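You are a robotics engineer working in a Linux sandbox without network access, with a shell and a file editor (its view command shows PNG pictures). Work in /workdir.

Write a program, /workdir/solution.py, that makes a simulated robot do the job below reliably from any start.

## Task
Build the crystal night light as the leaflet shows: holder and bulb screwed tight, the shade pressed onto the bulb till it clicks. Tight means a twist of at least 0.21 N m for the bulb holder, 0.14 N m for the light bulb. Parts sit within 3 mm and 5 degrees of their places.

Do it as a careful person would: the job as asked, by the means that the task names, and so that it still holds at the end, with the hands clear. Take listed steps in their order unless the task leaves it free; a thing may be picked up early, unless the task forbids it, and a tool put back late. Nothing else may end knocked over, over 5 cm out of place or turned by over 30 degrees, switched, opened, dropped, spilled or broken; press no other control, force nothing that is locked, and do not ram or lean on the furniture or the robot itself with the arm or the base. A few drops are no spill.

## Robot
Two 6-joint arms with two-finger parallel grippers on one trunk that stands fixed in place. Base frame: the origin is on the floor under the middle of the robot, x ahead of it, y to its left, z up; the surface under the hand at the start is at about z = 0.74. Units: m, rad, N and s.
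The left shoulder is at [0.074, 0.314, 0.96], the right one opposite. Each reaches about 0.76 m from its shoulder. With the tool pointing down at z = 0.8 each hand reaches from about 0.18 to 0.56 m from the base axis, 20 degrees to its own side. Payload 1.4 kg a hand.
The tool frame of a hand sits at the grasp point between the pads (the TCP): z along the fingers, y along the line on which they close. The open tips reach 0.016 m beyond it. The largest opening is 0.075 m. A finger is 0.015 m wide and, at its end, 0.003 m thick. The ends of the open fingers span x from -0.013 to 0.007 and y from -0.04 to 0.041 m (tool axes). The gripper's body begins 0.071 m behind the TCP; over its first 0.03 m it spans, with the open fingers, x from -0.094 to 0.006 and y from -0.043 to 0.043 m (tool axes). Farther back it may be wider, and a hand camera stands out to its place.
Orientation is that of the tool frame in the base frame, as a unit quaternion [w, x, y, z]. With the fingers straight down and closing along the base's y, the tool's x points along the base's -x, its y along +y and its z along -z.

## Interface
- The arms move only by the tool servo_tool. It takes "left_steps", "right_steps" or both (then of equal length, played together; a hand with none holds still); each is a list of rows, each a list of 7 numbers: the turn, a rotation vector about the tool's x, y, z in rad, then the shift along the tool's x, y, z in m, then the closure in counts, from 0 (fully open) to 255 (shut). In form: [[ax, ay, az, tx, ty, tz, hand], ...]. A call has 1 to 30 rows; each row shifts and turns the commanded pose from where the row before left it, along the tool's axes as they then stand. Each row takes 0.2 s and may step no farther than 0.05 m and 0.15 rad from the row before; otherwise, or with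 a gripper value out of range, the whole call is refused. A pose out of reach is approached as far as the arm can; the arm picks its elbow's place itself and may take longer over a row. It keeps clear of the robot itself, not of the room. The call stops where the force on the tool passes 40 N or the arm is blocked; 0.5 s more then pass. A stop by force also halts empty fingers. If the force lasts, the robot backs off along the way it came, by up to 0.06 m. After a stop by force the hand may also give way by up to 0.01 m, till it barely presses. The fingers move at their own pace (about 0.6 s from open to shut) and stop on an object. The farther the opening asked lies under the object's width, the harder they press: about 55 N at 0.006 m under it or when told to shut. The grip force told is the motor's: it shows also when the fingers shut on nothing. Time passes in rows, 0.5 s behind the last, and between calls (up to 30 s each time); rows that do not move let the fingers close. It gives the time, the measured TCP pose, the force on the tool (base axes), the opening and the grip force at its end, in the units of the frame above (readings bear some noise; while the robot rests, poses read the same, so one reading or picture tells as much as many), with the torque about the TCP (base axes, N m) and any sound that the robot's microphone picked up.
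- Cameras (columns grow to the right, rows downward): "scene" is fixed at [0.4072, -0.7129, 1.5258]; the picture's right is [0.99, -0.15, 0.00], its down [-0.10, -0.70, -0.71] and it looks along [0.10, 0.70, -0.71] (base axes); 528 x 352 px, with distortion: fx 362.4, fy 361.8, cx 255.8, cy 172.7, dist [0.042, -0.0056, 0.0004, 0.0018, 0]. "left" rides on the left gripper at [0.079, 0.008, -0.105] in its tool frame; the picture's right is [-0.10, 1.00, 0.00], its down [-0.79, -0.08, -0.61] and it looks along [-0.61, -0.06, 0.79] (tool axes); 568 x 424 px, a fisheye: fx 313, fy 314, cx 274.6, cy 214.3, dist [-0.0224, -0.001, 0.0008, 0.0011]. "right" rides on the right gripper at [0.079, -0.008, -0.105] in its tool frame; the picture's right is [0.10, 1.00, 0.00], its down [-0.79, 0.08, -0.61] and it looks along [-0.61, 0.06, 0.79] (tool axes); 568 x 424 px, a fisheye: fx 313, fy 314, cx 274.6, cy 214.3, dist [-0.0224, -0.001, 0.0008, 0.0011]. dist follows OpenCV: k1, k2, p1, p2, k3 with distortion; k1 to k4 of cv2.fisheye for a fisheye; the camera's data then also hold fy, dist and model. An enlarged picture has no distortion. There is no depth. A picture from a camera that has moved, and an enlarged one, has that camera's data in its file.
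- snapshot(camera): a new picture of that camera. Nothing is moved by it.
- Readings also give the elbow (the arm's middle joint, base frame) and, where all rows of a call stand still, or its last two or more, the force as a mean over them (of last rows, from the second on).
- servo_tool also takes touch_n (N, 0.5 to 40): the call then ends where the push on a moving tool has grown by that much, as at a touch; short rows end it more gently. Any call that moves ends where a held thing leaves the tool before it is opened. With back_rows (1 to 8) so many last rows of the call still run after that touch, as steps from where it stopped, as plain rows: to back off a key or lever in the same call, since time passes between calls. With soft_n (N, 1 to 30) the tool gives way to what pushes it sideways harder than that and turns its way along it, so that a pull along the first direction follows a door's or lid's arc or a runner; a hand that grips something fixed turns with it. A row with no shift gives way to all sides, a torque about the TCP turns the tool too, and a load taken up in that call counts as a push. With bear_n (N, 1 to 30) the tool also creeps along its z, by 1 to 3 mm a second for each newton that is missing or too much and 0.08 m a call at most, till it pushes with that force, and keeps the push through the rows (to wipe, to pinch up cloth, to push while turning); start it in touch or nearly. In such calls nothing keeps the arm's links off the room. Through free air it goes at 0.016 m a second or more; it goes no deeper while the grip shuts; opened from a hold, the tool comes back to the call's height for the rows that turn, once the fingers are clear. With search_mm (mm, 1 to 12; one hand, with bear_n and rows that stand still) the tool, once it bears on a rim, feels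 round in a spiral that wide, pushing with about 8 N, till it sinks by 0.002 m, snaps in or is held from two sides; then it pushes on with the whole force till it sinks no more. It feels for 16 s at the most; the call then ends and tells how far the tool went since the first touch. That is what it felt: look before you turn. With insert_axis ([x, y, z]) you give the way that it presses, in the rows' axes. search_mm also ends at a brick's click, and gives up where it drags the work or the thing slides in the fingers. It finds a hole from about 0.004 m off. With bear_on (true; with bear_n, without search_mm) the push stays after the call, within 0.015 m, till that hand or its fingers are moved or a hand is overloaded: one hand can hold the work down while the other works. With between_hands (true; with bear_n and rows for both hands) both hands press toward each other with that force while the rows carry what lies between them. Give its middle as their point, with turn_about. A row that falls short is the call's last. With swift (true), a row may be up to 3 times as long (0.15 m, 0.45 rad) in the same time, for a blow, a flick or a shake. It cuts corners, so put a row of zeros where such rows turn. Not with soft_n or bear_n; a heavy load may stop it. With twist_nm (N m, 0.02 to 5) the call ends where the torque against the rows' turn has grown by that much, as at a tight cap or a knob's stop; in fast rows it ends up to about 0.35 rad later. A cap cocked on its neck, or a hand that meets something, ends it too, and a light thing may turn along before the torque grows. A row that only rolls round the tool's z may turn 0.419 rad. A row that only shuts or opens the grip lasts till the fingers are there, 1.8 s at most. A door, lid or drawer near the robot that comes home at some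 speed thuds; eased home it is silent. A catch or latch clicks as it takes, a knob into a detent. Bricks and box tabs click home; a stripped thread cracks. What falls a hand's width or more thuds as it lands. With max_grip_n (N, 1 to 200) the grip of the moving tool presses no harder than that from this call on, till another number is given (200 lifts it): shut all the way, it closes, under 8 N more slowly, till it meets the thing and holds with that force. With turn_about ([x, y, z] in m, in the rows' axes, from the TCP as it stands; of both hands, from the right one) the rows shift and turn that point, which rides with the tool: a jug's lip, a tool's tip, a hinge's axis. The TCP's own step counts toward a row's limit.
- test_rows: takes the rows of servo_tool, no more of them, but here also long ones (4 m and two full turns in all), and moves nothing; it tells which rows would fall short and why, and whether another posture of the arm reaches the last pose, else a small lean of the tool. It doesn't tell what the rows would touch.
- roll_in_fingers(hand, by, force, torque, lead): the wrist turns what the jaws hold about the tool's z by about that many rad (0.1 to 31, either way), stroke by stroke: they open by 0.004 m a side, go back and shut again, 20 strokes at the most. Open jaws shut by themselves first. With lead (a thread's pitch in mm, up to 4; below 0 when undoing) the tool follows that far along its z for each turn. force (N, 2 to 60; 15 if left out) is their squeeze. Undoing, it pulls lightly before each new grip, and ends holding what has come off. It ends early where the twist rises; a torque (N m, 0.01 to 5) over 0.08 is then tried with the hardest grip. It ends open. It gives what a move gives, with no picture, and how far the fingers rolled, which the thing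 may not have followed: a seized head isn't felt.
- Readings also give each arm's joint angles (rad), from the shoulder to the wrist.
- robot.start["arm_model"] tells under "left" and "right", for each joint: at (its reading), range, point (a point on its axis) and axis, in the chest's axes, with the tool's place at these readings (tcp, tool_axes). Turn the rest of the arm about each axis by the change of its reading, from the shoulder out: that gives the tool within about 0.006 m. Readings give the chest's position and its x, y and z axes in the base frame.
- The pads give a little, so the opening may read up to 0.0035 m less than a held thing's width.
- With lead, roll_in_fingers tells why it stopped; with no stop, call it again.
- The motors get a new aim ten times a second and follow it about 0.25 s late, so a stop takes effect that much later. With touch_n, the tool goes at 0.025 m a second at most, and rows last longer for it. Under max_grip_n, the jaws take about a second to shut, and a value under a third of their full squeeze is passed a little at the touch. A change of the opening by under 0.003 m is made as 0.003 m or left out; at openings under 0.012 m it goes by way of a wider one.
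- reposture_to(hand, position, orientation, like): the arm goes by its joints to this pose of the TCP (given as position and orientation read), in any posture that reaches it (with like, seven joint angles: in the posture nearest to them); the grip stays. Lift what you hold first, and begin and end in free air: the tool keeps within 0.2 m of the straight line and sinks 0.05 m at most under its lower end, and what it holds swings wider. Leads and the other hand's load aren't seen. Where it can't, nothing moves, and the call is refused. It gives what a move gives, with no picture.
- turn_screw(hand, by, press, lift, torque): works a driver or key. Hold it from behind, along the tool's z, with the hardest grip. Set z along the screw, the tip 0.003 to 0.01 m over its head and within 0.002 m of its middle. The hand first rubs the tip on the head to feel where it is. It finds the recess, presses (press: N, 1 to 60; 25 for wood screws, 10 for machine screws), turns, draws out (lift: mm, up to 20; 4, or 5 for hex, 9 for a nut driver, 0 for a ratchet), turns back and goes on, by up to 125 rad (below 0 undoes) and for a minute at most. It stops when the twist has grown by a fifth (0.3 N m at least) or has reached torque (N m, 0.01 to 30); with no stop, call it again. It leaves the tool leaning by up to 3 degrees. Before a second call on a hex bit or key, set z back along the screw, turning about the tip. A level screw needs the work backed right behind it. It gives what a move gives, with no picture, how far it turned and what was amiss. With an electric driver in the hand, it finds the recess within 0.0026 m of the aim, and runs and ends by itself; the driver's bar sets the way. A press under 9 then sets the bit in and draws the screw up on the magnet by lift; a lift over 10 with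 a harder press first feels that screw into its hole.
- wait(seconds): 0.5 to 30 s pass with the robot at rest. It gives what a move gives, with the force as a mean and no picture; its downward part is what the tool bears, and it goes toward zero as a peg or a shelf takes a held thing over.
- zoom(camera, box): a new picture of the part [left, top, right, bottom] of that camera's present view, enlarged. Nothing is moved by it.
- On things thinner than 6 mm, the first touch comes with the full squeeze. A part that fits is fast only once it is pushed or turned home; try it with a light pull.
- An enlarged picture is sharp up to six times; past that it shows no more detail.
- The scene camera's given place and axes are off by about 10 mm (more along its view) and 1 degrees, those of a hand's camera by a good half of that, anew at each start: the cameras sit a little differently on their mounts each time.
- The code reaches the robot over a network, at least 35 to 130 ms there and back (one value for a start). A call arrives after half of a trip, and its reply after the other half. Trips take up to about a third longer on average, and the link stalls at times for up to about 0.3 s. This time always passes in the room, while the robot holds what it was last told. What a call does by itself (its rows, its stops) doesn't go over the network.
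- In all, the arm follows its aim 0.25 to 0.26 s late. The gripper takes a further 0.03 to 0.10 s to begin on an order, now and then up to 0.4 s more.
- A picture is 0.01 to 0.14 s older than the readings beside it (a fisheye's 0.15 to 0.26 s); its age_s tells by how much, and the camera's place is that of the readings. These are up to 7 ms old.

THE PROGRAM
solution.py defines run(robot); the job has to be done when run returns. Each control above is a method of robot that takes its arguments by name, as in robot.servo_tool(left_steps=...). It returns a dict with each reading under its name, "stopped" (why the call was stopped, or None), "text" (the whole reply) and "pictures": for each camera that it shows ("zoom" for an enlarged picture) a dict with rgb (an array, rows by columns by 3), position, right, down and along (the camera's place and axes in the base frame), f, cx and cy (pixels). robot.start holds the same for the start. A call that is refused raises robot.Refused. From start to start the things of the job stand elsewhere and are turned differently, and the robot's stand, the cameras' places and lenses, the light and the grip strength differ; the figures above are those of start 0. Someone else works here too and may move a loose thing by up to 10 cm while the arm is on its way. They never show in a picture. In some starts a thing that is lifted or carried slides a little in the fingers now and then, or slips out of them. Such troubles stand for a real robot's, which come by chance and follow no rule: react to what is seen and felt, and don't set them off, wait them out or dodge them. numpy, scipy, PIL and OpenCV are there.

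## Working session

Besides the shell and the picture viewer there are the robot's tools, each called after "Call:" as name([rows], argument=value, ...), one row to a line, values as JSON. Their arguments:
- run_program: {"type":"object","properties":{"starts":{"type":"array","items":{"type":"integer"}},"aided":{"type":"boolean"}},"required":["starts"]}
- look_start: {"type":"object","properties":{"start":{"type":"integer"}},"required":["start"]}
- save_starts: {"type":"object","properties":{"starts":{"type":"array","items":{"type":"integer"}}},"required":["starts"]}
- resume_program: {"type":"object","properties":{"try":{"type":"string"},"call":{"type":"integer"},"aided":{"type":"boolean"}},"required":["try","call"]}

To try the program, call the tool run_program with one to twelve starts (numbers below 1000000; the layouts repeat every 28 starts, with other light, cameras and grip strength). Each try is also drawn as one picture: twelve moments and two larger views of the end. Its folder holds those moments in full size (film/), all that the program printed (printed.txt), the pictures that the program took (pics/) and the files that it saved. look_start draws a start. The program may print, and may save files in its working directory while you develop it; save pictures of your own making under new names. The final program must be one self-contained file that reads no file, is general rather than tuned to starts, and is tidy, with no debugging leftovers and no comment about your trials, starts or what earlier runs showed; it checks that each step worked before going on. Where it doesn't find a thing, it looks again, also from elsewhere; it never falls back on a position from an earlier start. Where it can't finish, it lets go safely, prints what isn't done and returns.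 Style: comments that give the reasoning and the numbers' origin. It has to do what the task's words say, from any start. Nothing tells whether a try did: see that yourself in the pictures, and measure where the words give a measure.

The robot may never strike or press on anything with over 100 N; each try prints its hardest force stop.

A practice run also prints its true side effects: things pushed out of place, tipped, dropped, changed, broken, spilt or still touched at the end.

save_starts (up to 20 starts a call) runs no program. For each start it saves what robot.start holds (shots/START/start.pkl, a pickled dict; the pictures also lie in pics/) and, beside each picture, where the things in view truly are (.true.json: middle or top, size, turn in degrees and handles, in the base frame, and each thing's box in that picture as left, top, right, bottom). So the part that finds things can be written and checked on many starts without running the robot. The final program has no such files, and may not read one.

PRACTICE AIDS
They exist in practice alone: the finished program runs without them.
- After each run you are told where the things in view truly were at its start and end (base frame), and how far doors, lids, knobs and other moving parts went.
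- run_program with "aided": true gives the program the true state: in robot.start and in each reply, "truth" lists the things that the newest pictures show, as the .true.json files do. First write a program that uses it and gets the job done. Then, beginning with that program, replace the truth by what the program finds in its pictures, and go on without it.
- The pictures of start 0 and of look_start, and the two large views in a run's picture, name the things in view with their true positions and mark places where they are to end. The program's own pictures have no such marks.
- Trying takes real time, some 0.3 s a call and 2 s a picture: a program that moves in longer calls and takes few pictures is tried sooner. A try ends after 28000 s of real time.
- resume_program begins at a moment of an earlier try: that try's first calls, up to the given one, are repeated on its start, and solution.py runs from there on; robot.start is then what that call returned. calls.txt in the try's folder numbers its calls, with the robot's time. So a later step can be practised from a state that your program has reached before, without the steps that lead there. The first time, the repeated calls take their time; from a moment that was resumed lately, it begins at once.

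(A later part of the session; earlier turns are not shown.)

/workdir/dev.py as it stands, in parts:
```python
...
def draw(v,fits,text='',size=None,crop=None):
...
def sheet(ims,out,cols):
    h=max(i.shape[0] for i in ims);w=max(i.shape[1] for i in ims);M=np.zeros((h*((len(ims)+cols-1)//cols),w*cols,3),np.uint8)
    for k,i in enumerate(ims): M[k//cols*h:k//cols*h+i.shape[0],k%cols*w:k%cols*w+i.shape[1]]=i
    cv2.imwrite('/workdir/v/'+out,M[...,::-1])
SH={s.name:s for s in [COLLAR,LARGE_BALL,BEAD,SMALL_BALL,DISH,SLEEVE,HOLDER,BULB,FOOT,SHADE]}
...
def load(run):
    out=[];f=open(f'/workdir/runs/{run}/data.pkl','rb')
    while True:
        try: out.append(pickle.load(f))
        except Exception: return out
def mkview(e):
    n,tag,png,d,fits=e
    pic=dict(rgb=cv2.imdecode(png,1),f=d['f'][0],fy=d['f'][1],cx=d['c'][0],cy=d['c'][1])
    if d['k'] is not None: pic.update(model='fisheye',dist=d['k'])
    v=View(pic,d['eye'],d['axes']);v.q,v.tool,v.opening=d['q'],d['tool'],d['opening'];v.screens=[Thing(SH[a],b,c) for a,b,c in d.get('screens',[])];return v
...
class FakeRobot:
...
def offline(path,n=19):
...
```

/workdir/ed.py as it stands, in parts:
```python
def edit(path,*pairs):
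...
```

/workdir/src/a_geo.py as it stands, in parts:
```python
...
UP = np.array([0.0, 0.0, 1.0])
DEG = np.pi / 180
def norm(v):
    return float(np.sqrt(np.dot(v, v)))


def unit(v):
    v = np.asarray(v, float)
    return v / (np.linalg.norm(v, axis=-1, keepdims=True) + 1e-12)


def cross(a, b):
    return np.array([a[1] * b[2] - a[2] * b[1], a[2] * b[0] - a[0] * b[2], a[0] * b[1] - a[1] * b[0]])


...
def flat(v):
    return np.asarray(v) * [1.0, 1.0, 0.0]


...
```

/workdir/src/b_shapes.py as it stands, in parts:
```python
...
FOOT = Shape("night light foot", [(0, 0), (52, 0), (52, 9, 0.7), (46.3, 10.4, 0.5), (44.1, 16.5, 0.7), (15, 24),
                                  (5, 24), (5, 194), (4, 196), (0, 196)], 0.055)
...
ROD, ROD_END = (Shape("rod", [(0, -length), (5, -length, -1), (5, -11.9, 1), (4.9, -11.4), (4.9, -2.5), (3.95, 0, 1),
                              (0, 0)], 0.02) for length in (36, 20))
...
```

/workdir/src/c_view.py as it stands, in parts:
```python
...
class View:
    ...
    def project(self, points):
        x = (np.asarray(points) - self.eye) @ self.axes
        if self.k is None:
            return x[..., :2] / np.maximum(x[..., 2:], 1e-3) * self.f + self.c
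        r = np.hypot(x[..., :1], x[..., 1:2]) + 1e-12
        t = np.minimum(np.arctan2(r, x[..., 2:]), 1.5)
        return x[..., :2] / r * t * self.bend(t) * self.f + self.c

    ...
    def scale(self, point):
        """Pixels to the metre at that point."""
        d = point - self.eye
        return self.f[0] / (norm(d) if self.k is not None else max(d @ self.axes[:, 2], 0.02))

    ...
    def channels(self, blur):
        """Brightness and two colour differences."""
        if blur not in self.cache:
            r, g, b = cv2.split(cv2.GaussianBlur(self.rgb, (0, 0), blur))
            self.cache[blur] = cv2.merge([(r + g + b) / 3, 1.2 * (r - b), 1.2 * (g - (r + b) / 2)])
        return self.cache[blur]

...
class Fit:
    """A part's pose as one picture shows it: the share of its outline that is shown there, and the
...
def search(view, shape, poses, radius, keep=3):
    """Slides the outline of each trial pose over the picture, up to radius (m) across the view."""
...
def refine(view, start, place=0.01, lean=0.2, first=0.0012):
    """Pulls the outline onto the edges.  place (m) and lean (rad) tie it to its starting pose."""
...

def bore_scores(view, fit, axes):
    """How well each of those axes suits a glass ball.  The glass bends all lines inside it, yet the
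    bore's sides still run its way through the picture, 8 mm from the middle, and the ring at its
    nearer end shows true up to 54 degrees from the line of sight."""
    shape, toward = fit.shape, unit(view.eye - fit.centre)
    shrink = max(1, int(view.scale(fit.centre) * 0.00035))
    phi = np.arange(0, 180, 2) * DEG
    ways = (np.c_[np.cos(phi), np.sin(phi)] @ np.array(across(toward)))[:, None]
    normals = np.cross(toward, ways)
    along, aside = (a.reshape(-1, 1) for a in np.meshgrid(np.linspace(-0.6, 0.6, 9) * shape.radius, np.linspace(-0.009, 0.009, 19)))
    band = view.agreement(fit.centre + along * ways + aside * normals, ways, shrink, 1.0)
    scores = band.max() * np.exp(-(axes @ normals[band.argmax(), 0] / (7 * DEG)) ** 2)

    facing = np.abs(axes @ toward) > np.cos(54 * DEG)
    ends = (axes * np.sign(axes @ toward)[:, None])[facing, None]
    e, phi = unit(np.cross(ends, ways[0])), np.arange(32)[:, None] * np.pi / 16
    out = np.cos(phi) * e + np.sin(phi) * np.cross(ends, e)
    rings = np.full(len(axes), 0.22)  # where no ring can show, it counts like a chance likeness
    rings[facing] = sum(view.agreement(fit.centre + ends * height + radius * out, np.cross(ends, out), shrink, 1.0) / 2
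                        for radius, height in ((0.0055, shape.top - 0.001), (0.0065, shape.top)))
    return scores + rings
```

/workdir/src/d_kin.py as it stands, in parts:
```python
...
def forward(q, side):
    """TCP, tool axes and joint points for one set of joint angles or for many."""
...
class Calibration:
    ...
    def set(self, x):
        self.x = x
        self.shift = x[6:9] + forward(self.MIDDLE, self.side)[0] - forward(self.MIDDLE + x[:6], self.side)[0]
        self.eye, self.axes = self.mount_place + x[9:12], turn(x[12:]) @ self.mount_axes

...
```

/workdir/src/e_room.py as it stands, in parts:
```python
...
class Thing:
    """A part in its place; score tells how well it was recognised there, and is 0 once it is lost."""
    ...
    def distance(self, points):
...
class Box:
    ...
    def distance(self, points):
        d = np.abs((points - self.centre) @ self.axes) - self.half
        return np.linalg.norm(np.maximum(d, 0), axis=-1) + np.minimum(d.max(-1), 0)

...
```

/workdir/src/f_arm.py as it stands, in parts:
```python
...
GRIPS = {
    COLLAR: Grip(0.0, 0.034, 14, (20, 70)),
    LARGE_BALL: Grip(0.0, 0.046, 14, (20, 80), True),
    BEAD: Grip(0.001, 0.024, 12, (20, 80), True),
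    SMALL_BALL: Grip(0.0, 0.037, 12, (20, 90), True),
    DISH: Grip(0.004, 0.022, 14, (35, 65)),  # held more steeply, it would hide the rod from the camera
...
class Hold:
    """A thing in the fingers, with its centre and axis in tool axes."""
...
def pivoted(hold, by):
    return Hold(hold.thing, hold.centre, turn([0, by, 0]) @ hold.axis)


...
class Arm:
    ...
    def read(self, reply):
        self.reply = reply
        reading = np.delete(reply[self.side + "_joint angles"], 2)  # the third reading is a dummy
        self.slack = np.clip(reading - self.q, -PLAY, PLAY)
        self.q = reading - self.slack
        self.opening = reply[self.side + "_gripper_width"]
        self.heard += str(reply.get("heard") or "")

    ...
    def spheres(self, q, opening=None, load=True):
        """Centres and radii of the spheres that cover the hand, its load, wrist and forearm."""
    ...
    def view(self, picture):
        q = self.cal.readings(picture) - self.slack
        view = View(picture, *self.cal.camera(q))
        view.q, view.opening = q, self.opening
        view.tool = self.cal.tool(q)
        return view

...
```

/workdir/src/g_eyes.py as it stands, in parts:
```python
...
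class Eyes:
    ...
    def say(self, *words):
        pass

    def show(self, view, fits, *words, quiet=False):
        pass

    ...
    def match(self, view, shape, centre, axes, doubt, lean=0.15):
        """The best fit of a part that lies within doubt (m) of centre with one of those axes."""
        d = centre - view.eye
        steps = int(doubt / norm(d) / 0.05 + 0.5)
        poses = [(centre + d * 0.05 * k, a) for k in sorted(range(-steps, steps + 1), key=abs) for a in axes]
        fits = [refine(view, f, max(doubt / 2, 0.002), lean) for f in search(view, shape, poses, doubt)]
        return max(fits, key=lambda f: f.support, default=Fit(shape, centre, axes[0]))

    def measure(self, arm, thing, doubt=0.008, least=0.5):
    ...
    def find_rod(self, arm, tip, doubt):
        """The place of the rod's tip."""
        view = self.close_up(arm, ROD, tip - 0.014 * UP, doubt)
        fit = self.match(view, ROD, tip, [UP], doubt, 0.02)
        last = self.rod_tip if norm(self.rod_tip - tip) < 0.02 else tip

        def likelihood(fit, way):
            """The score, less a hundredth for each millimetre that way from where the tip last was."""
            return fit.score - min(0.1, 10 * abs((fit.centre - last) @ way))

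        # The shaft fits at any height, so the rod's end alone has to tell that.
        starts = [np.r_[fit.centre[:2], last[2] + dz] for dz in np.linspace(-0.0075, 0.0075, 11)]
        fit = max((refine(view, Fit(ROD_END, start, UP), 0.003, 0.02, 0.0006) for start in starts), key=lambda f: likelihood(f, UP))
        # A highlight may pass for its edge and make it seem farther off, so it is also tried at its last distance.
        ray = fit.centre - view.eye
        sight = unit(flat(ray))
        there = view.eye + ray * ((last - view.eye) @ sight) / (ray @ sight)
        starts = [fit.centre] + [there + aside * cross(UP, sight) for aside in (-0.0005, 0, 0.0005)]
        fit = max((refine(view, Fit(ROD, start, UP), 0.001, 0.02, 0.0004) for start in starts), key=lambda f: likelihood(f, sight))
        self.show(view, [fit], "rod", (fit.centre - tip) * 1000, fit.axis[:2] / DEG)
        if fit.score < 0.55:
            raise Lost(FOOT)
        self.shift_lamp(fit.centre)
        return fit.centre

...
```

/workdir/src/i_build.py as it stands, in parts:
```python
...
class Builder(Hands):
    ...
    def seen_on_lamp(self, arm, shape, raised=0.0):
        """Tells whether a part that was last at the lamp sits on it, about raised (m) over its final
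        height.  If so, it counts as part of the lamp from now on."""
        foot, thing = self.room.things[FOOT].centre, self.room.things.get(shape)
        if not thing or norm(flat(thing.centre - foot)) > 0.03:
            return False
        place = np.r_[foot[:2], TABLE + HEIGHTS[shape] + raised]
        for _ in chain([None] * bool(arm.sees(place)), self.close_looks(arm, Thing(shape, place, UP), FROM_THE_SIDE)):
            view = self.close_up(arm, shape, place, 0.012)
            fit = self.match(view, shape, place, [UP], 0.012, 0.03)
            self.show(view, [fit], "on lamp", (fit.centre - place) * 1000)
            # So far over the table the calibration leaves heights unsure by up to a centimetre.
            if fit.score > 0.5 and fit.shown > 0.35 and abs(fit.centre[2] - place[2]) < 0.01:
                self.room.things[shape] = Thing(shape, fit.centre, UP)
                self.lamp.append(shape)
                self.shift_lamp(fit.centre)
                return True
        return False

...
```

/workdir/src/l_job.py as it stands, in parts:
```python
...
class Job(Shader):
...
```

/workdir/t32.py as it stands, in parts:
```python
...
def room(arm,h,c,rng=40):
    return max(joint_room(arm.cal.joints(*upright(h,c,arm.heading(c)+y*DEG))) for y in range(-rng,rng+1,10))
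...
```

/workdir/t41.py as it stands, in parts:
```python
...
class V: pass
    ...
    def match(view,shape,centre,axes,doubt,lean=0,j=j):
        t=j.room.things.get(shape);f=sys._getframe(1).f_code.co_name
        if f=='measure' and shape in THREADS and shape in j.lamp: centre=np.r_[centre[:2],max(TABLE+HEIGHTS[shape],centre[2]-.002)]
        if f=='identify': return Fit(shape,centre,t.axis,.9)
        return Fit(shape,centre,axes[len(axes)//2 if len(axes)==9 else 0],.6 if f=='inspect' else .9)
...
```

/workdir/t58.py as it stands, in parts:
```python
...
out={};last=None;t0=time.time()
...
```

View /workdir/runs/042_start113/d151.jpg

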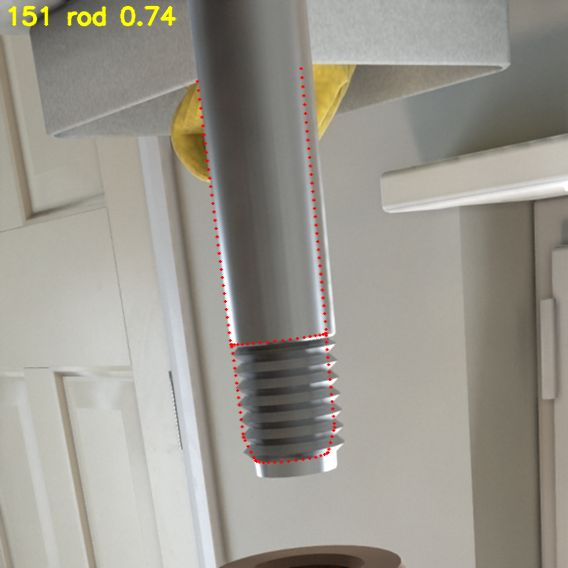

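```bash
cd /workdir && cat > t61.py <<'E'
from dev import *
import sys
def profile(v,c):
    ray=c-v.eye;sight=unit(flat(ray));side=cross(UP,sight);out=[]
    for d in np.arange(-.016,.0121,.002):
        there=v.eye+ray*(1+d/(ray@sight))
        best=None
        for dz in (-.0015,0,.0015):
            for a in (-.0005,0,.0005):
                f=refine(v,Fit(ROD,there+a*side+dz*UP,UP),.001,.02,.0004)
                if not best or f.score>best.score: best=f
        out.append(((best.centre-c)@sight*1000,best.score,(best.centre-c)[2]*1000))
    return out
for run,ns in (('042_start113',(109,111,123,125,149,151)),):
  E={e[0]:e for e in load(run)}
  for n in ns:
    e=E[n];v=mkview(e);nm,c,a,s=e[4][0];t=time.time()
    print(n,'%.2f'%s,' '.join('%+.0f:%.2f'%o[:2] for o in profile(v,c)),'%.1fs'%(time.time()-t))
E
python3 t61.py; cat t58.py
```

```text
109 0.82 -16:0.45 -14:0.44 -11:0.43 -5:0.54 -4:0.64 -3:0.70 -1:0.76 -0:0.80 +0:0.80 +1:0.80 +3:0.69 +4:0.65 +10:0.63 +11:0.66 +12:0.68 1.6s
111 0.88 -16:0.48 -14:0.47 -11:0.49 -4:0.68 -3:0.76 -3:0.80 -1:0.85 -1:0.87 +0:0.88 +1:0.86 +2:0.83 +4:0.73 +4:0.68 +11:0.58 +14:0.61 1.7s
123 0.92 -16:0.50 -14:0.49 -12:0.50 -4:0.60 -3:0.77 -2:0.81 -2:0.86 -0:0.92 +0:0.93 +1:0.92 +2:0.89 +3:0.75 +6:0.70 +7:0.64 +10:0.60 1.6s
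125 0.88 -16:0.55 -14:0.56 -12:0.54 -5:0.60 -4:0.70 -2:0.83 -1:0.86 -1:0.88 +0:0.88 +1:0.88 +2:0.86 +3:0.81 +6:0.65 +8:0.61 +10:0.57 1.7s
149 0.72 -11:0.56 -10:0.63 -10:0.64 -8:0.73 -7:0.73 -7:0.72 -6:0.69 -1:0.72 -0:0.72 +1:0.71 +3:0.67 +4:0.64 +8:0.61 +9:0.61 +14:0.61 1.2s
151 0.74 -13:0.74 -12:0.76 -12:0.76 -11:0.75 -7:0.75 -6:0.74 -0:0.74 +0:0.75 +1:0.77 +2:0.77 +3:0.76 +2:0.70 +9:0.76 +11:0.75 +12:0.75 1.2s
from dev import *
D=pickle.load(open('v/rods.pkl','rb'))
L=float(sys.argv[1]);pen=float(sys.argv[2])
ROD2=Shape("rod", [(0, -L), (5, -L, -1), (5, -11.9, 1), (4.9, -11.4),(4.9, -2.5), (3.95, 0, 1), (0, 0)], 0.02)
E=Eyes.match
def find(view,tip,doubt,z):
    fit=E(None,view,ROD,tip,[UP],doubt,.02)
    fits=[refine(view,Fit(ROD2,np.r_[fit.centre[:2],z+dz],UP),.003,.02,.0006) for dz in np.arange(-.0075,.0076,.0015)]
    fit=max(fits,key=lambda f:f.score-pen*1000*abs(f.centre[2]-z))
    d=fit.centre-view.eye;e1=cross(UP,unit(flat(d)))
    fits=[refine(view,Fit(ROD,fit.centre+a*d+k*e1,UP),.002,.02,.0004) for a,k in [(0,0)]+[(-.1,-.0005),(-.1,.0005),(-.05,0),(.05,0)]]
    return max(fits,key=lambda f:f.score)
out={};last=None;t0=time.time()
for d in D:
    v=mkview(d['e']);z=out.get(d['run']+'r',[0,0,.939])[2]
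    if d['first']: tip=np.r_[d['prior'][:2],z]
    f=find(v,tip,.014 if d['first'] else .003,z);tip=f.centre;d['new']=f.centre;d['score']=f.score
    s=unit(flat(f.centre-v.eye));ref=out.get(d['run']+'r',f.centre);e=(f.centre-ref)*1e3
    out.setdefault(d['run'],[]).append(('|L%.0f%s '%(d['lean'],'' if d['ok'] else '!') if d['first'] else '')+'%.0f,z%.0f(%.0f)'%(e@s,f.centre[2]*1e3-936,f.score*100))
    if not d['first'] and d['ok']: out[d['run']+'r']=f.centre
for k,o in out.items():
    if k[-1]!='r': print(k[-3:],*o)
print(time.time()-t0)
```

```bash
cd /workdir && cat > t62.py <<'E'
from dev import *
import sys,re
def thread_scale(view,tip,lo=-.0112,hi=-.0028):
    toward=unit(flat(view.eye-tip));phi=np.linspace(-.9,.9,25)[:,None,None]
    z=np.linspace(lo,hi,85)
    pts=tip+.0047*(np.cos(phi)*toward+np.sin(phi)*cross(UP,toward))+z[:,None]*UP
    s=np.log(cv2.remap(view.channels(0.7)[...,0],view.project(pts).astype(np.float32),None,cv2.INTER_LINEAR,borderMode=cv2.BORDER_REPLICATE)+10)
    s=np.gradient(s,axis=1)
    w=np.hanning(len(z)+2)[1:-1]**.5
    s=(s-(s@w/w.sum())[:,None])*w
    k=np.linspace(.8,1.2,161)
    power=np.abs(s@np.exp(2j*np.pi*np.outer(z,k)/.0015))**2
    p=(power/(np.sum(s*s/w,1)[:,None]*w.sum()/2+1e-9)).mean(0)
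    return k[p.argmax()],p.max()
if __name__=='__main__':
  for run in sorted(glob.glob('runs/042_*')):
    if not os.path.isdir(run): continue
    run=run[5:];o=[]
    for e in load(run):
        if e[1]!='rod': continue
        v=mkview(e);nm,c,a,s=e[4][0]
        k,p=thread_scale(v,c);D=(c-v.eye)@unit(flat(c-v.eye))
        o.append('%+.1f(%d,%d)'%((k-1)*D*1000,p*100,s*100))
    print(run[-3:],*o)
E
python3 t62.py
```

```text
113 +9.7(20,81) +0.3(34,82) -1.1(58,85) +1.0(36,87) -3.0(38,86) +0.0(37,89) -0.7(59,84) +0.3(41,87) +0.3(49,81) +1.0(31,87) +1.3(63,92) +2.2(37,88) -5.8(60,71) -10.8(51,73)
115 +0.9(58,89) -2.6(34,91) -0.4(63,89) -0.6(29,91) -0.7(60,90) +0.7(46,89) -1.0(62,91) -0.6(34,90) -0.4(61,91) -0.7(23,89) +0.0(64,90) +0.0(60,90)
120 +1.8(56,84) -1.7(30,87) +0.3(43,85) +1.7(28,87) -0.7(58,83) +0.3(43,83) +1.7(45,84) +0.7(38,83) +0.0(63,84) +0.7(37,79) -0.7(68,81) +0.0(51,82)
121 +2.4(53,81) +0.0(26,90) +0.3(46,86) +0.7(25,89) +3.8(40,89) -0.3(25,90) +1.9(53,90) +3.5(20,91) -0.3(49,91) +2.4(32,86) +10.6(37,73) +5.0(57,78)
123 +2.4(39,84) -0.6(34,92) -0.7(54,87) -1.4(33,85) -1.4(56,86) +0.4(48,87) +0.7(50,84) -1.1(38,88) +1.4(41,88) +1.4(34,87) -0.3(70,90) +0.0(63,89)
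124
125 +3.2(29,89) -5.1(22,89) -0.7(47,81) +2.0(33,89) +0.3(61,82) +0.6(33,84) -1.0(45,87) +0.3(38,88) -1.3(50,87) +0.7(33,90) -1.9(50,86) +1.0(59,88)
127 +0.6(42,89) -1.5(31,85) +0.0(44,84) -1.6(40,85) +0.0(75,82) +1.7(57,81) +0.6(49,86) -1.0(42,87) -0.6(61,84) +1.3(36,83) -0.3(70,84) +0.3(47,86)
128 -2.3(54,83) -0.7(37,84) -2.5(56,78) -0.7(37,81) +1.9(64,76) +2.3(47,86) -0.8(55,79) -0.4(37,82) -1.5(49,82) +0.8(34,80) +2.6(61,72) +1.1(59,77)
130 +0.3(64,90) -2.4(32,91) -1.6(48,89) -1.0(34,91) -1.0(52,89) -1.0(45,89) +1.3(40,85) +0.7(35,89) -0.7(49,84) +1.0(36,85) -0.3(78,88) +0.0(62,89)
131 -0.7(51,81) -1.1(35,89) -1.0(48,82) -1.8(37,89) -1.0(51,85) -1.1(44,85) -1.0(41,86) -3.5(36,88) -1.3(41,84) +0.4(35,90) -1.3(65,83) +1.1(58,88)
140 -1.9(50,87) -1.3(35,88) +0.0(47,89) -0.6(33,88) +0.5(49,85) +1.1(20,85) -0.3(50,89) -0.6(32,87) -0.3(43,87) +0.0(29,84) -0.3(60,93) -0.3(58,88)
```

```bash
cd /workdir && cat > t63.py <<'E'
from dev import *
import sys,re,itertools
D=[]
for run in sorted(glob.glob('runs/042_*')):
    if not os.path.isdir(run): continue
    for e in load(run[5:]):
        if e[1]=='rod': D.append((run[-3:],e[0],mkview(e),e[4][0][1],e[4][0][3]))
def ts(view,tip,lo,hi,bl,wp,span,r,grad):
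    toward=unit(flat(view.eye-tip));phi=np.linspace(-span,span,25)[:,None,None]
    z=np.linspace(lo,hi,85)
    pts=tip+r*(np.cos(phi)*toward+np.sin(phi)*cross(UP,toward))+z[:,None]*UP
    s=np.log(cv2.remap(view.channels(round(bl*view.scale(tip),1))[...,0],view.project(pts).astype(np.float32),None,cv2.INTER_LINEAR,borderMode=cv2.BORDER_REPLICATE)+10)
    if grad: s=np.gradient(s,axis=1)
    w=np.hanning(len(z)+2)[1:-1]**wp
    s=(s-(s@w/w.sum())[:,None])*w
    k=np.linspace(.8,1.2,161)
    power=np.abs(s@np.exp(2j*np.pi*np.outer(z,k)/.0015))**2
    p=(power/(np.sum(s*s/w,1)[:,None]*w.sum()/2+1e-9)).mean(0)
    return k[p.argmax()],p.max()
res=[]
for par in itertools.product((-.0118,-.0108),(-.0028,-.002),(.0001,.0002),(.5,1),(.6,1.0),(.0047,),(1,0)):
    o=[]
    for run,n,v,c,s in D:
        k,p=ts(v,c,*par);o.append(((k-1)*((c-v.eye)@unit(flat(c-v.eye)))*1000,p,s))
    o=np.array(o);g=o[o[:,2]>.82,0]
    res.append((np.sqrt(np.mean((g-np.median(g))**2)),np.median(g),np.abs(g).max(),o[:,1].min(),par,o[[12,13],0]))
for r in sorted(res,key=lambda r:r[0])[:14]: print('%.2f %.2f %.1f %.2f'%r[:4],r[4],r[5])
E
python3 t63.py
```

```text
1.17 -0.32 6.9 0.02 (-0.0118, -0.002, 0.0001, 1, 1.0, 0.0047, 0) [ -6.09 -11.14]
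1.23 -0.34 4.8 0.16 (-0.0108, -0.002, 0.0001, 0.5, 1.0, 0.0047, 1) [ -6.41 -11.46]
1.23 -0.38 4.8 0.18 (-0.0118, -0.002, 0.0001, 1, 1.0, 0.0047, 1) [ -6.09 -10.82]
1.27 -0.33 6.9 0.02 (-0.0108, -0.002, 0.0001, 1, 1.0, 0.0047, 0) [ -5.77 -11.14]
1.28 -0.59 4.8 0.17 (-0.0118, -0.0028, 0.0001, 1, 1.0, 0.0047, 1) [ -5.77 -10.5 ]
1.28 -0.36 5.4 0.16 (-0.0108, -0.002, 0.0002, 0.5, 1.0, 0.0047, 1) [ -6.41 -11.14]
1.29 0.00 9.0 0.02 (-0.0108, -0.002, 0.0001, 0.5, 1.0, 0.0047, 0) [ -6.09 -11.14]
1.29 -0.38 8.4 0.03 (-0.0118, -0.0028, 0.0001, 1, 1.0, 0.0047, 0) [ -5.77 -11.14]
1.31 -0.64 5.1 0.19 (-0.0118, -0.002, 0.0002, 1, 1.0, 0.0047, 1) [ -6.09 -10.82]
1.32 -0.32 5.1 0.19 (-0.0108, -0.0028, 0.0001, 0.5, 1.0, 0.0047, 1) [ -5.77 -11.14]
1.32 -0.32 4.8 0.16 (-0.0108, -0.002, 0.0001, 1, 1.0, 0.0047, 1) [ -6.09 -11.14]
1.35 -0.91 6.3 0.02 (-0.0118, -0.002, 0.0001, 0.5, 1.0, 0.0047, 0) [ -6.41 -11.14]
1.35 -0.32 9.0 0.02 (-0.0108, -0.0028, 0.0001, 0.5, 1.0, 0.0047, 0) [ -5.77 -11.14]
1.39 -0.68 5.4 0.18 (-0.0118, -0.0028, 0.0002, 1, 1.0, 0.0047, 1) [ -5.77 -10.82]
```

```bash
cd /workdir && grep -h "on lamp" runs/042_*/log.txt runs/041_*/log.txt | python3 -c "
import sys,re,collections,numpy as np
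D=collections.defaultdict(list)
for l in sys.stdin:
    m=re.match(r'\d+ #\d+ (.{6}) ([\d.]+)/([\d.]+) on lamp \[(.*)\]',l)
    v=np.array(m[4].split(),float);D[m[1]].append('%d/%d:%.0f,z%.0f'%(float(m[2])*100,float(m[3])*100,np.hypot(*v[:2]),v[2]))
for k,v in D.items(): print(k,*v)
"; grep -h " hold " runs/042_*/log.txt | python3 -c "
import sys,re,collections,numpy as np
D=collections.defaultdict(list)
for l in sys.stdin:
    m=re.match(r'\d+ #(\d+) (.{6}) ([\d.]+)/([\d.]+) hold \[(.*?)\] (\S+)',l)
    v=np.array(m[5].split(),float)
    if np.linalg.norm(v)>2.5 or float(m[6])>4: D[m[2]].append('#%s:%d:%.0fmm,%.0fdeg'%(m[1],float(m[3])*100,np.linalg.norm(v),float(m[6])))
for k,v in D.items(): print(k,*v)
"
```

```text
collar 84/94:8,z7 44/60:13,z-4 91/88:3,z5 83/90:3,z4 89/91:4,z8 89/52:8,z-6 88/63:2,z-2 90/59:8,z-6 54/65:15,z-8 63/62:5,z-2 93/56:6,z-7 90/90:2,z0 91/91:3,z-2 87/93:8,z6 87/56:8,z0 87/90:5,z8 87/94:0,z4 79/68:13,z-6 83/90:4,z6 88/90:2,z6 89/75:3,z0 88/92:2,z-1 84/92:2,z2 89/90:3,z0
l ball 76/100:5,z8 83/95:7,z3 66/100:3,z9 69/96:6,z6 73/100:3,z4 86/93:2,z5 74/100:1,z8 73/94:3,z7 81/100:4,z-5 75/92:3,z-2 80/100:2,z-2 78/100:2,z2 79/100:4,z-6 80/94:4,z-3 63/100:2,z4 85/93:3,z4 73/100:4,z-2 78/99:2,z2 81/91:8,z-7 81/84:6,z-2 83/100:3,z1 88/99:1,z1 85/100:2,z-2 86/92:2,z-1 78/100:2,z6 86/95:6,z3 66/90:9,z0 83/93:5,z3 34/87:14,z-6 26/97:9,z12 27/97:9,z14 12/83:17,z8 81/100:5,z10 79/91:3,z9 75/100:2,z4 71/100:2,z5 84/84:10,z-5 79/89:9,z-1 70/96:3,z5 85/93:2,z6 75/95:3,z6 77/94:3,z6 71/100:6,z0 66/79:7,z2 78/100:3,z-0 82/97:3,z1 67/100:2,z2 82/100:0,z3 78/100:6,z1 69/89:4,z3
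s bead 86/93:8,z5 85/91:8,z7 83/93:1,z4 84/95:3,z8 84/100:3,z-3 86/95:2,z1 72/96:4,z-4 91/91:4,z4 83/100:3,z1 69/89:7,z-4 84/100:3,z1 75/100:2,z-0 87/90:7,z4 85/90:7,z3 85/93:4,z9 88/94:1,z5 82/77:8,z-2 83/93:2,z6 81/98:2,z6 83/96:4,z2 81/95:5,z1 91/91:1,z2 80/98:4,z2
p dish 73/74:5,z2 69/91:4,z5 67/71:2,z5 71/63:2,z7 76/86:1,z-0 67/86:1,z5 79/76:1,z-1 74/78:2,z4 62/77:6,z-1 67/86:2,z0 76/87:0,z3 73/74:0,z2 68/97:5,z1 66/88:3,z6 62/78:0,z7 67/82:1,z5 63/90:3,z3 77/88:1,z7 66/88:1,z3 66/94:1,z3 77/88:1,z4 81/91:2,z3
sleeve 62/100:19,z5 82/92:3,z4 80/89:1,z5 69/100:1,z7 79/90:1,z0 81/97:1,z5 77/100:2,z-1 68/92:2,z5 72/97:1,z4 77/88:2,z1 79/90:1,z3 84/89:1,z2 60/95:3,z8 87/72:2,z2 83/95:2,z8 86/90:1,z6 77/90:3,z3 91/86:1,z7 81/90:1,z4 81/96:2,z3 72/97:1,z4
holder 35/98:11,z5 20/100:13,z-9 25/87:11,z-19 13/90:7,z-15 18/100:15,z7 18/100:16,z6 20/100:19,z-4 25/89:8,z-17 15/90:7,z-16 17/100:14,z7 21/100:13,z-8 25/98:16,z-2 12/100:12,z6 21/98:13,z-2 21/100:16,z-5 26/88:13,z-18 15/88:8,z-17 19/100:12,z0 75/95:3,z2 83/96:2,z3 87/100:2,z4 86/100:2,z4 83/100:3,z4 77/94:8,z-1 85/100:1,z4 78/96:9,z-4 79/94:1,z5 69/100:1,z5 70/95:1,z2 77/100:3,z-1 80/100:2,z2 86/93:4,z0 86/100:2,z5 82/100:2,z2 79/96:3,z-2 84/100:1,z2 70/96:3,z1
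t bulb 80/87:2,z2 77/88:1,z6 82/89:1,z5 90/83:3,z3 80/90:3,z5 83/87:3,z5 72/89:1,z5 78/88:2,z4 70/92:1,z7 69/91:1,z7 80/88:1,z2 77/89:3,z2 91/87:2,z1 76/92:1,z5 77/91:0,z6 72/91:2,z3 80/88:3,z2 94/87:2,z1 77/90:2,z3
pshade 85/95:2,z7 85/100:1,z4 87/100:1,z6 85/95:2,z2 84/95:2,z7 87/100:3,z2 84/95:2,z7 84/95:2,z4 87/100:2,z2 84/95:1,z5 86/95:1,z4 85/95:1,z3 87/100:2,z2 87/100:1,z4
p dish #110:69:6mm,38deg #107:70:5mm,37deg
pshade #190:82:4mm,2deg
collar #47:91:3mm,1deg #59:91:0mm,5deg #43:93:11mm,1deg
s bead #98:95:4mm,1deg #99:94:3mm,4deg #70:93:3mm,0deg
t bulb #160:75:5mm,1deg
sleeve #116:87:14mm,2deg
```

```bash
cd /workdir && grep -l "#107 p dish 0.70" runs/042_*/log.txt; cat > t64.py <<'E'
from dev import *
J=Job(FakeRobot())
def test(run,n0,n):
    E={e[0]:e for e in load(run)}
    v0=mkview(E[n0]);nm,c,a,s=E[n0][4][0];shape=SH[nm];p,rot=v0.tool;hold=Hold(Thing(shape,c,a),rot.T@(c-p),rot.T@a)
    view=mkview(E[n]);p,rot=view.tool;place=GRIPS[shape].place
    for sw,wide in (([0],.003),([0],.005),((-8,-4,4,8),.003),(range(-40,41,5),.012)):
        fits=[J.match(view,shape,p+rot@(hold.centre+place*hold.axis)-place*a,[a],wide,.04) for a in [rot@pivoted(hold,x*DEG).axis for x in sw]]
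        print(' '.join('%d:%.2f/%.0f'%(x,f.score,f.support*1000) for x,f in zip(sw,fits)))
test('042_start113',108,110)
E
python3 t64.py; grep -B3 -A8 "#107 p dish 0.70" runs/042_*/log.txt | cut -c1-170
```

```text
runs/042_start130/log.txt
0:0.54/80
0:0.55/82
-8:0.28/-18 -4:0.49/60 4:0.46/50 8:0.38/17
-40:0.27/-18 -35:0.25/-24 -30:0.18/-56 -25:0.23/-43 -20:0.25/-35 -15:0.29/-17 -10:0.30/-14 -5:0.49/62 0:0.53/77 5:0.47/51 10:0.33/-3 15:0.32/-4 20:0.37/10 25:0.34/3 30:0.39/19 35:0.69/120 40:0.43/29
runs/042_start130/log.txt-359 #105 p dish 0.73/0.89 hold [-0.1 -0.   0.1] 0.1097 [ 2.  -0.  12.7] 40.49 0.6313
runs/042_start130/log.txt-359 #106 rod 0.84/1.00 rod [-0.8  2.   0.4] [0.7 0.5]
runs/042_start130/log.txt-365   step 0.012 0.5679 2 [ 1.1 -0.1 11.9]
runs/042_start130/log.txt:365 #107 p dish 0.70/0.98 hold [ 2.8 -0.1  4.7] 36.69 [ 4.8 -0.1 17.4] 77.14 -0.9941
runs/042_start130/log.txt-365 #108 rod 0.86/1.00 rod [-0.2 -1.1 -0.1] [0.8 0.5]
runs/042_start130/log.txt-381   step 0.009 0.4502 4 [ 0.1 -0.6  9.3]
runs/042_start130/log.txt-385   down [ 0.2 -0.3  1.8]
runs/042_start130/log.txt-385    TRUTH t foot [305 -26 838] t0 y-168; p dish [300 -21 943] t36 y-138;
runs/042_start130/log.txt-385 #109 p dish 0.71/0.98 hold [ 0.2  0.  -0.2] 0.1639 [ 5.  -0.1 17.1] 77.04 -1.126
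runs/042_start130/log.txt-387   seat [ 11.3 -13.5  55.3] 0.0211
runs/042_start130/log.txt-390    TRUTH t foot [305 -27 838] t0 y-167; p dish [304 -27 874] t0 y-136;
runs/042_start130/log.txt-390 #110 p dish 0.62/0.77 on lamp [ 2.2 -5.8 -0.8]
```

```bash
cd /workdir && cat > t64.py <<'E'
from dev import *
J=Job(FakeRobot())
ims=[]
def test(run,n0,n):
    E={e[0]:e for e in load(run)}
    v0=mkview(E[n0]);nm,c,a,s=E[n0][4][0];shape=SH[nm];p,rot=v0.tool;hold=Hold(Thing(shape,c,a),rot.T@(c-p),rot.T@a)
    view=mkview(E[n]);p,rot=view.tool;place=GRIPS[shape].place
    f=J.match(view,shape,p+rot@hold.centre,[rot@hold.axis],.003,.04);ims.append(draw(view,[f],'%.2f'%f.score))
    for first in (.0012,.0006,.0003):
        f=refine(view,Fit(shape,p+rot@hold.centre,rot@hold.axis),.002,.04,first);print(first,f.score,f.support,(f.centre-p-rot@hold.centre)*1000)
    ims.append(draw(view,[f],'%.2f'%f.score))
test('042_start113',108,110)
test('042_start130',105,107)
sheet(ims[:2],'a.png',2)
E
python3 t64.py
```

```text
0.0012 0.5396297298726805 0.07977342146820729 [-0.16  0.28  0.07]
0.0006 0.7189087307657347 0.14876799310146033 [-0.1   0.15  0.1 ]
0.0003 0.7171447591737378 0.14808739336564503 [-0.1   0.16  0.1 ]
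0.0012 0.4717676041308703 0.05353159635955901 [-0.38  0.77  0.12]
0.0006 0.7140853047654211 0.14657969280159752 [-0.11  0.23  0.13]
0.0003 0.7147943529606672 0.14685265807673395 [-0.12  0.24  0.14]
```

View /workdir/v/a.png

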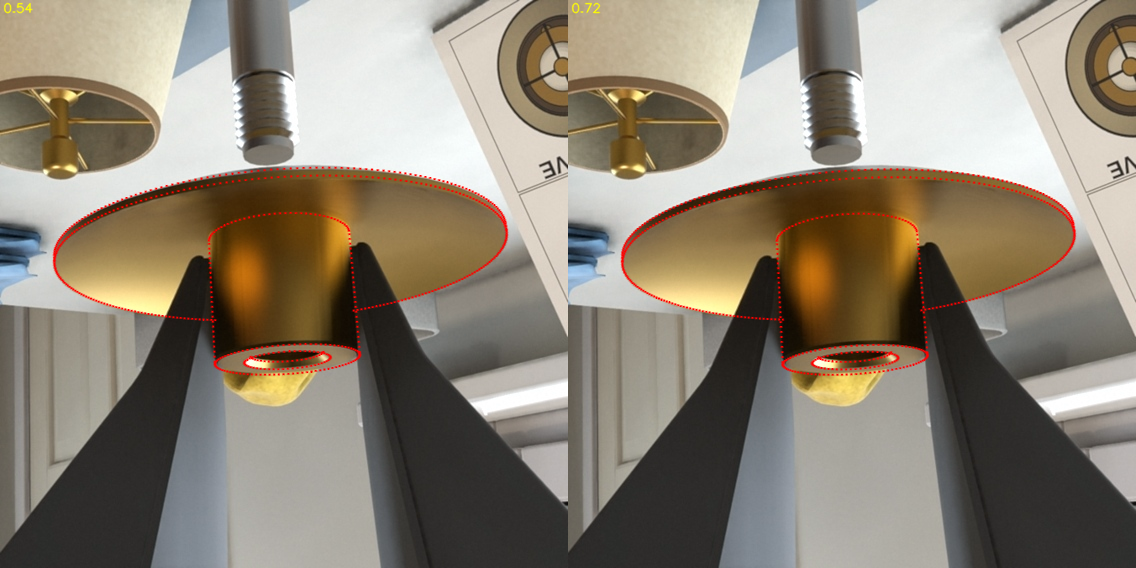

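```bash
cd /workdir && cp -r src old/src_ctx11a
python3 - <<'E'
from ed import edit
edit('src/g_eyes.py',
'''        fits = [refine(view, f, max(doubt / 2, 0.002), lean) for f in search(view, shape, poses, doubt)]
        return max(fits, key=lambda f: f.support, default=Fit(shape, centre, axes[0]))
''','''        # A coarse start may slip onto a neighbouring line, so the believed pose is tried as it is, too.
        starts = [(f, 0.0012) for f in search(view, shape, poses, doubt)] + [(Fit(shape, centre, axes[0]), 0.0005)]
        return max((refine(view, f, max(doubt / 2, 0.002), lean, first) for f, first in starts), key=lambda f: f.support)
''',
('        last = self.rod_tip if norm','        self.show(view, [fit], "rod"'),
'''        height = self.rod_tip[2]
        for _ in range(2):
            # The shaft fits at any height, so the rod's end alone has to tell that.  Each millimetre
            # from the height that it last had costs a hundredth of the score.
            starts = [np.r_[fit.centre[:2], height + dz] for dz in np.linspace(-0.0075, 0.0075, 11)]
            fit = max((refine(view, Fit(ROD_END, start, UP), 0.003, 0.02, 0.0006) for start in starts),
                      key=lambda f: f.score - 10 * abs(f.centre[2] - height))
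            # A highlight may pass for its edge and make it seem farther off, but the thread's pitch tells better.
            ratio, clearness = thread_scale(view, fit.centre)
            there, sight = view.eye + ratio * (fit.centre - view.eye), unit(flat(fit.centre - view.eye))
            starts = [fit.centre] + [there + aside * cross(UP, sight) for aside in (-0.0005, 0, 0.0005)]
            fit = max((refine(view, Fit(ROD, start, UP), 0.001, 0.02, 0.0004) for start in starts),
                      key=lambda f: f.score - 40 * clearness * abs((f.centre - there) @ sight))
            self.say("  thread", (fit.centre - there) @ sight * 1000, clearness)
            if abs(ratio - 1) < 0.03:
                break
''')
edit('src/c_view.py','def bore_scores(','''def thread_scale(view, tip):
    """The rod's true distance over that of tip, going by the 1.5 mm pitch of its thread, and the
    share of the shading there that has such a period."""
    toward, phi = unit(flat(view.eye - tip)), np.linspace(-1, 1, 25)[:, None, None]
    z, ratios = np.linspace(-0.0118, -0.002, 85), np.linspace(0.8, 1.2, 161)
    points = tip + 0.0047 * (np.cos(phi) * toward + np.sin(phi) * cross(UP, toward)) + z[:, None] * UP
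    light = cv2.remap(view.channels(1.0)[..., 0], view.project(points).astype(np.float32), None, cv2.INTER_LINEAR,
                      borderMode=cv2.BORDER_REPLICATE)
    slope, window = np.gradient(np.log(light + 10), axis=1), np.hanning(len(z))
    slope -= (slope @ window / window.sum())[:, None]
    power = np.abs(slope * window @ np.exp(2j * np.pi * np.outer(z, ratios) / 0.0015)) ** 2
    share = np.mean(2 * power / (slope ** 2 @ window * window.sum() + 1e-9)[:, None], 0)
    return ratios[share.argmax()], share.max()


def bore_scores(''')
edit('src/i_build.py','''            if fit.score > 0.5 and fit.shown > 0.35 and abs(fit.centre[2] - place[2]) < 0.01:''',
'''            if fit.score > 0.55 and fit.shown > 0.35 and abs(fit.centre[2] - place[2]) < 0.011 and norm(flat(fit.centre - place)) < 0.014:''')
E
cat ed.py; sed -n '/def find_rod/,/return fit.centre/p' src/g_eyes.py
cat > t65.py <<'E'
from dev import *
J=Job(FakeRobot());J.room.things[FOOT]=Thing(FOOT,[0,0,.74],UP)
W=[];J.say=lambda *w:W.append(w[1:]);J.show=lambda v,f,*w:W.append(f[0].score)
for run in sorted(glob.glob('runs/042_*')+glob.glob('runs/041_*')):
    if not os.path.isdir(run): continue
    run=run[5:];o=[];log=open('runs/%s/log.txt'%run).read()
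    import re
    for k,e in enumerate([e for e in load(run) if e[1]=='rod']):
        v=mkview(e);nm,c,a,s=e[4][0];J.close_up=lambda *a:v;W.clear()
        m=re.search(r'#%d rod \S+ rod \[(.*?)\]'%e[0],log);prior=c-np.array(m[1].split(),float)/1000
        J.rod_tip=prior;sight=unit(flat(c-v.eye))
        try: t=J.find_rod(None,prior,.014 if v.scale(c)<9000 else .003)
        except Lost: t=c*np.nan
        d=(t-c)*1000
        if not norm(d)<1.2: o.append('#%d %+.1f z%+.1f (%d>%d; thr %+.1f %.2f)'%(e[0],d@sight,d[2],s*100,W[-1]*100,*W[-2]))
    print(run[:3],run[-3:],*o)
E
python3 t65.py
```

```text
def edit(path,*pairs):
    s=open(path).read()
    for a,b in zip(pairs[::2],pairs[1::2]):
        if isinstance(a,tuple):
            i=s.index(a[0]);k=s.index(a[1],i) if a[1] else len(s);assert s.count(a[0])==1,a[0];s=s[:i]+b+s[k:]
        else:
            assert s.count(a)==1,(s.count(a),a);s=s.replace(a,b)
    open(path,'w').write(s)
    def find_rod(self, arm, tip, doubt):
        """The place of the rod's tip."""
        view = self.close_up(arm, ROD, tip - 0.014 * UP, doubt)
        fit = self.match(view, ROD, tip, [UP], doubt, 0.02)
        height = self.rod_tip[2]
        for _ in range(2):
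            # The shaft fits at any height, so the rod's end alone has to tell that.  Each millimetre
            # from the height that it last had costs a hundredth of the score.
            starts = [np.r_[fit.centre[:2], height + dz] for dz in np.linspace(-0.0075, 0.0075, 11)]
            fit = max((refine(view, Fit(ROD_END, start, UP), 0.003, 0.02, 0.0006) for start in starts),
                      key=lambda f: f.score - 10 * abs(f.centre[2] - height))
            # A highlight may pass for its edge and make it seem farther off, but the thread's pitch tells better.
            ratio, clearness = thread_scale(view, fit.centre)
            there, sight = view.eye + ratio * (fit.centre - view.eye), unit(flat(fit.centre - view.eye))
            starts = [fit.centre] + [there + aside * cross(UP, sight) for aside in (-0.0005, 0, 0.0005)]
            fit = max((refine(view, Fit(ROD, start, UP), 0.001, 0.02, 0.0004) for start in starts),
                      key=lambda f: f.score - 40 * clearness * abs((f.centre - there) @ sight))
            self.say("  thread", (fit.centre - there) @ sight * 1000, clearness)
            if abs(ratio - 1) < 0.03:
                break
        self.show(view, [fit], "rod", (fit.centre - tip) * 1000, fit.axis[:2] / DEG)
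        if fit.score < 0.55:
            raise Lost(FOOT)
        self.shift_lamp(fit.centre)
        return fit.centre
041 112 #98 -1.1 z+0.7 (91>89; thr +2.2 0.52)
041 113 #143 +1.6 z+11.7 (72>59; thr -0.7 0.60) #145 +3.3 z+0.6 (73>74; thr +17.0 0.08) #154 -1.0 z+12.2 (73>62; thr -0.3 0.75) #156 +29.9 z+4.7 (73>77; thr -5.6 0.12) #158 -0.4 z+12.2 (70>66; thr -1.3 0.63) #160 +30.8 z+3.5 (72>78; thr +5.0 0.04)
041 116 #120 -0.2 z-1.6 (77>78; thr -25.8 0.09)
041 117 #122 +0.5 z+12.3 (72>86; thr +0.2 0.60)
041 118
041 119
041 120 #96 -0.5 z+2.8 (63>59; thr -22.3 0.15) #100 -0.7 z+1.3 (63>61; thr +10.8 0.21) #104 -1.0 z+1.8 (61>62; thr +21.7 0.21) #108 -0.7 z+1.5 (62>65; thr +16.9 0.21) #112 -0.2 z-3.1 (63>64; thr +22.3 0.20) #116 +nan z+nan (62>42; thr +0.4 0.20) #120 -0.8 z+1.3 (67>66; thr -15.4 0.23)
041 121 #105 -1.0 z+0.7 (83>82; thr +1.1 0.37) #128 +1.6 z+12.0 (73>76; thr -1.8 0.69) #130 +6.7 z+2.4 (76>80; thr +2.5 0.02)
041 122 #112 +0.1 z-1.6 (89>89; thr -0.1 0.41)
041 126
041 128 #92 -1.2 z+0.7 (82>79; thr +1.2 0.60) #125 -10.5 z+12.1 (73>69; thr -1.8 0.70) #127 +29.0 z+1.6 (80>75; thr +1.8 0.09) #129 -9.2 z+12.3 (75>69; thr -2.0 0.68) #141 -9.6 z-1.9 (73>63; thr +0.4 0.81) #143 -1.1 z-4.1 (73>77; thr +24.0 0.08) #145 -8.0 z-1.1 (75>70; thr -0.7 0.77) #147 -8.5 z-2.2 (75>78; thr -0.0 0.59) #156 -8.0 z-0.6 (74>68; thr -1.8 0.68) #158 -10.8 z-2.0 (73>76; thr +0.5 0.67) #160 -8.9 z+0.2 (72>70; thr -1.8 0.61) #162 -9.0 z-1.8 (74>76; thr +0.0 0.65) #171 -8.0 z-0.7 (74>71; thr -0.8 0.65) #173 -8.0 z-1.5 (75>76; thr -0.7 0.66)
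041 129
042 113 #50 +1.6 z-1.3 (81>77; thr -1.3 0.26) #149 -7.2 z-0.3 (71>73; thr -1.6 0.71) #151 -11.6 z-0.3 (73>75; thr -0.4 0.64)
042 115
042 120
042 121 #58 +1.6 z-0.7 (81>81; thr -1.2 0.51) #135 +0.4 z+4.0 (73>81; thr -0.7 0.80)
042 123
042 124
042 125 #72 -2.3 z+1.2 (89>83; thr +3.2 0.26) #141 -1.8 z+0.9 (86>86; thr +0.3 0.54)
042 127
042 128
042 130
042 131 #90 -1.3 z+0.7 (88>86; thr +2.0 0.44) #102 -1.1 z+0.6 (84>82; thr +0.8 0.49)
042 140
```

```bash
cd /workdir && sed -n '/STEP 7/,$p' runs/042_start128/log.txt | cut -c1-220 | head -40
```

```text
431 ##### STEP 7 call 344 cpu 63
  STOP ["right hand out of reach, approached as far as the arm can:row 4 (row 4: the arm would meet the robot's body; short by 0.012 m and 0.017 rad)"]
440 TROUBLE the arm was stopped on its way
  STOP ["right hand out of reach, approached as far as the arm can:row 4 (row 4: the arm would meet the robot's body; short by 0.022 m and 0.035 rad)"]
443 TROUBLE the arm was stopped on its way
  STOP ["right hand out of reach, approached as far as the arm can:row 4 (row 4: the arm would meet the robot's body; short by 0.014 m and 0.017 rad)"]
447 TROUBLE the arm was stopped on its way
  STOP ["right hand out of reach, approached as far as the arm can:row 4 (row 4: the arm would meet the robot's body; short by 0.016 m and 0.017 rad)"]
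450 TROUBLE the arm was stopped on its way
  STOP ["right hand out of reach, approached as far as the arm can:row 4 (row 4: the arm would meet the robot's body; short by 0.016 m and 0.017 rad)"]
454 TROUBLE the arm was stopped on its way
  STOP ["right hand out of reach, approached as far as the arm can:row 4 (row 4: the arm would meet the robot's body; short by 0.016 m and 0.017 rad)"]
457 TROUBLE the arm was stopped on its way
  STOP ["right hand out of reach, approached as far as the arm can:row 4 (row 4: the arm would meet the robot's body; short by 0.017 m and 0.017 rad)"]
461 TROUBLE the arm was stopped on its way
463 END ['t foot', 'collar', 'l ball', 's bead', 'l ball', 'p dish', 'sleeve'] cpu 65
```

```bash
cd /workdir && python3 - <<'E'
from ed import edit
edit('src/g_eyes.py','''            ratio, clearness = thread_scale(view, fit.centre)
''','''            ratio, clearness = thread_scale(view, fit.centre)
            if clearness < 0.25:  # the thread shows with 0.3 to 0.8, and other shading with up to 0.2
                ratio = 1.0
''')
E
grep -h "out of reach" runs/04[012]_*/log.txt | cut -c1-200 | sed 's/hand out of reach, approached as far as the arm can//' | sort | uniq -c | sort -rn | head -30; grep -rn "test_rows" src/*.py | head; cat > t66.py <<'E'
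from dev import *
for run in sorted(glob.glob('runs/042_*')):
    if not os.path.isdir(run): continue
    if 'out of reach' not in open(run+'/log.txt').read(): continue
    j=offline(run[5:]+'/state1');M=pickle.load(open(run+'/moves.pkl','rb'));log=open(run+'/log.txt').read()
    last=-99
    for m in M:
        if m['ok'] or m['t']-last<20 or m['rest']==0 and m['n']>8 and m['side']=='right' and np.abs(m['T'][2])>.1: continue
        a=getattr(j,m['side']);last=m['t']
        cal=a.cal;x=cal.x.copy();c,r=a.spheres(m['q'],.075);d=np.array([w.distance(c)-r for w in j.room.walls[:4]]);i=np.unravel_index(d.argmin(),d.shape)
        cal.set(0*x);cal.shift*=0;c0,r=a.spheres(m['q'],.075);d0=np.array([w.distance(c0)-r for w in j.room.walls[:4]]);i0=np.unravel_index(d0.argmin(),d0.shape);cal.set(x)
        p,rot,_=forward(m['q'],m['side'])
        if d0.min()<.06: print(run[-3:],'%.0f'%m['t'],m['side'],'q',m['q'],'p',p,'true gap %.0f'%(d.min()*1000),i,'nominal gap %.0f'%(d0.min()*1000),i0,c0[i0[1]])
E
python3 t66.py | sed 's/np.int64//g'
```

```text
      3   STOP ["right :row 4 (row 4: the arm would meet the robot's body; short by 0.016 m and 0.017 rad)"]
      2   STOP ['right :row 17 (row 17: the arm would meet the other arm; short by 0.001 m and 0.087 rad)']
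      1 984 TROUBLE out of reach
      1 923 TROUBLE out of reach
      1   STOP ['right :row 18 (row 18: the arm would meet the other arm; short by 0.001 m and 0.105 rad)']
      1   STOP ['right :row 18 (row 18: the arm would meet the other arm; short by 0.001 m and 0.07 rad)']
      1   STOP ['right :row 17 (row 17: the arm would meet the other arm; short by 0.001 m and 0.14 rad)']
      1   STOP ['right :row 17 (row 17: the arm would meet the other arm; short by 0.001 m and 0.122 rad)']
      1   STOP ['right :row 17 (row 17: the arm would meet the other arm; short by 0.001 m and 0.07 rad)']
      1   STOP ['right :row 17 (row 17: the arm would meet the other arm; short by 0.0 m and 0.07 rad)']
      1   STOP ["right :row 4 (row 4: the arm would meet the robot's body; short by 0.022 m and 0.035 rad)"]
      1   STOP ["right :row 4 (row 4: the arm would meet the robot's body; short by 0.017 m and 0.017 rad)"]
      1   STOP ["right :row 4 (row 4: the arm would meet the robot's body; short by 0.014 m and 0.017 rad)"]
      1   STOP ["right :row 4 (row 4: the arm would meet the robot's body; short by 0.012 m and 0.017 rad)"]
      1   STOP ["left :row 2 (row 2: the arm would meet the robot's body; short by 0.004 m and 0.017 rad)"]
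      1   STOP ["left :row 1 (row 1: the arm would meet the robot's body; short by 0.003 m and 0.0 rad)"]
      1   STOP ["left :row 1 (row 1: the arm can't take that pose from this posture; short by 0.0 m and 0.087 rad)"]
src/e9.py:14:        r=R.test_rows(left_steps=rows);out.append((q,r['text']))
src/e_room.py:58:        # The robot's own beam, trunk and shoulders, as far out as test_rows keeps the hand from them.
113 132 left q [ 0.57  0.23  2.67 -0.12  2.25  1.12] p [0.32 0.22 0.77] true gap 20 ((0), (53)) nominal gap 16 ((0), (53)) [0.21 0.14 0.8 ]
125 136 left q [-0.47  0.11  2.62 -0.1   1.82  0.34] p [0.3  0.45 0.8 ] true gap 27 ((0), (53)) nominal gap 31 ((0), (53)) [0.22 0.35 0.84]
128 440 right q [ 0.17 -0.24  2.49  0.67  1.6   0.01] p [ 0.25 -0.27  0.86] true gap 31 ((3), (53)) nominal gap 24 ((3), (53)) [ 0.15 -0.28  0.95]
128 461 right q [ 0.19 -0.24  2.49  0.68  1.6   0.02] p [ 0.25 -0.27  0.87] true gap 28 ((3), (53)) nominal gap 21 ((3), (53)) [ 0.14 -0.28  0.96]
```

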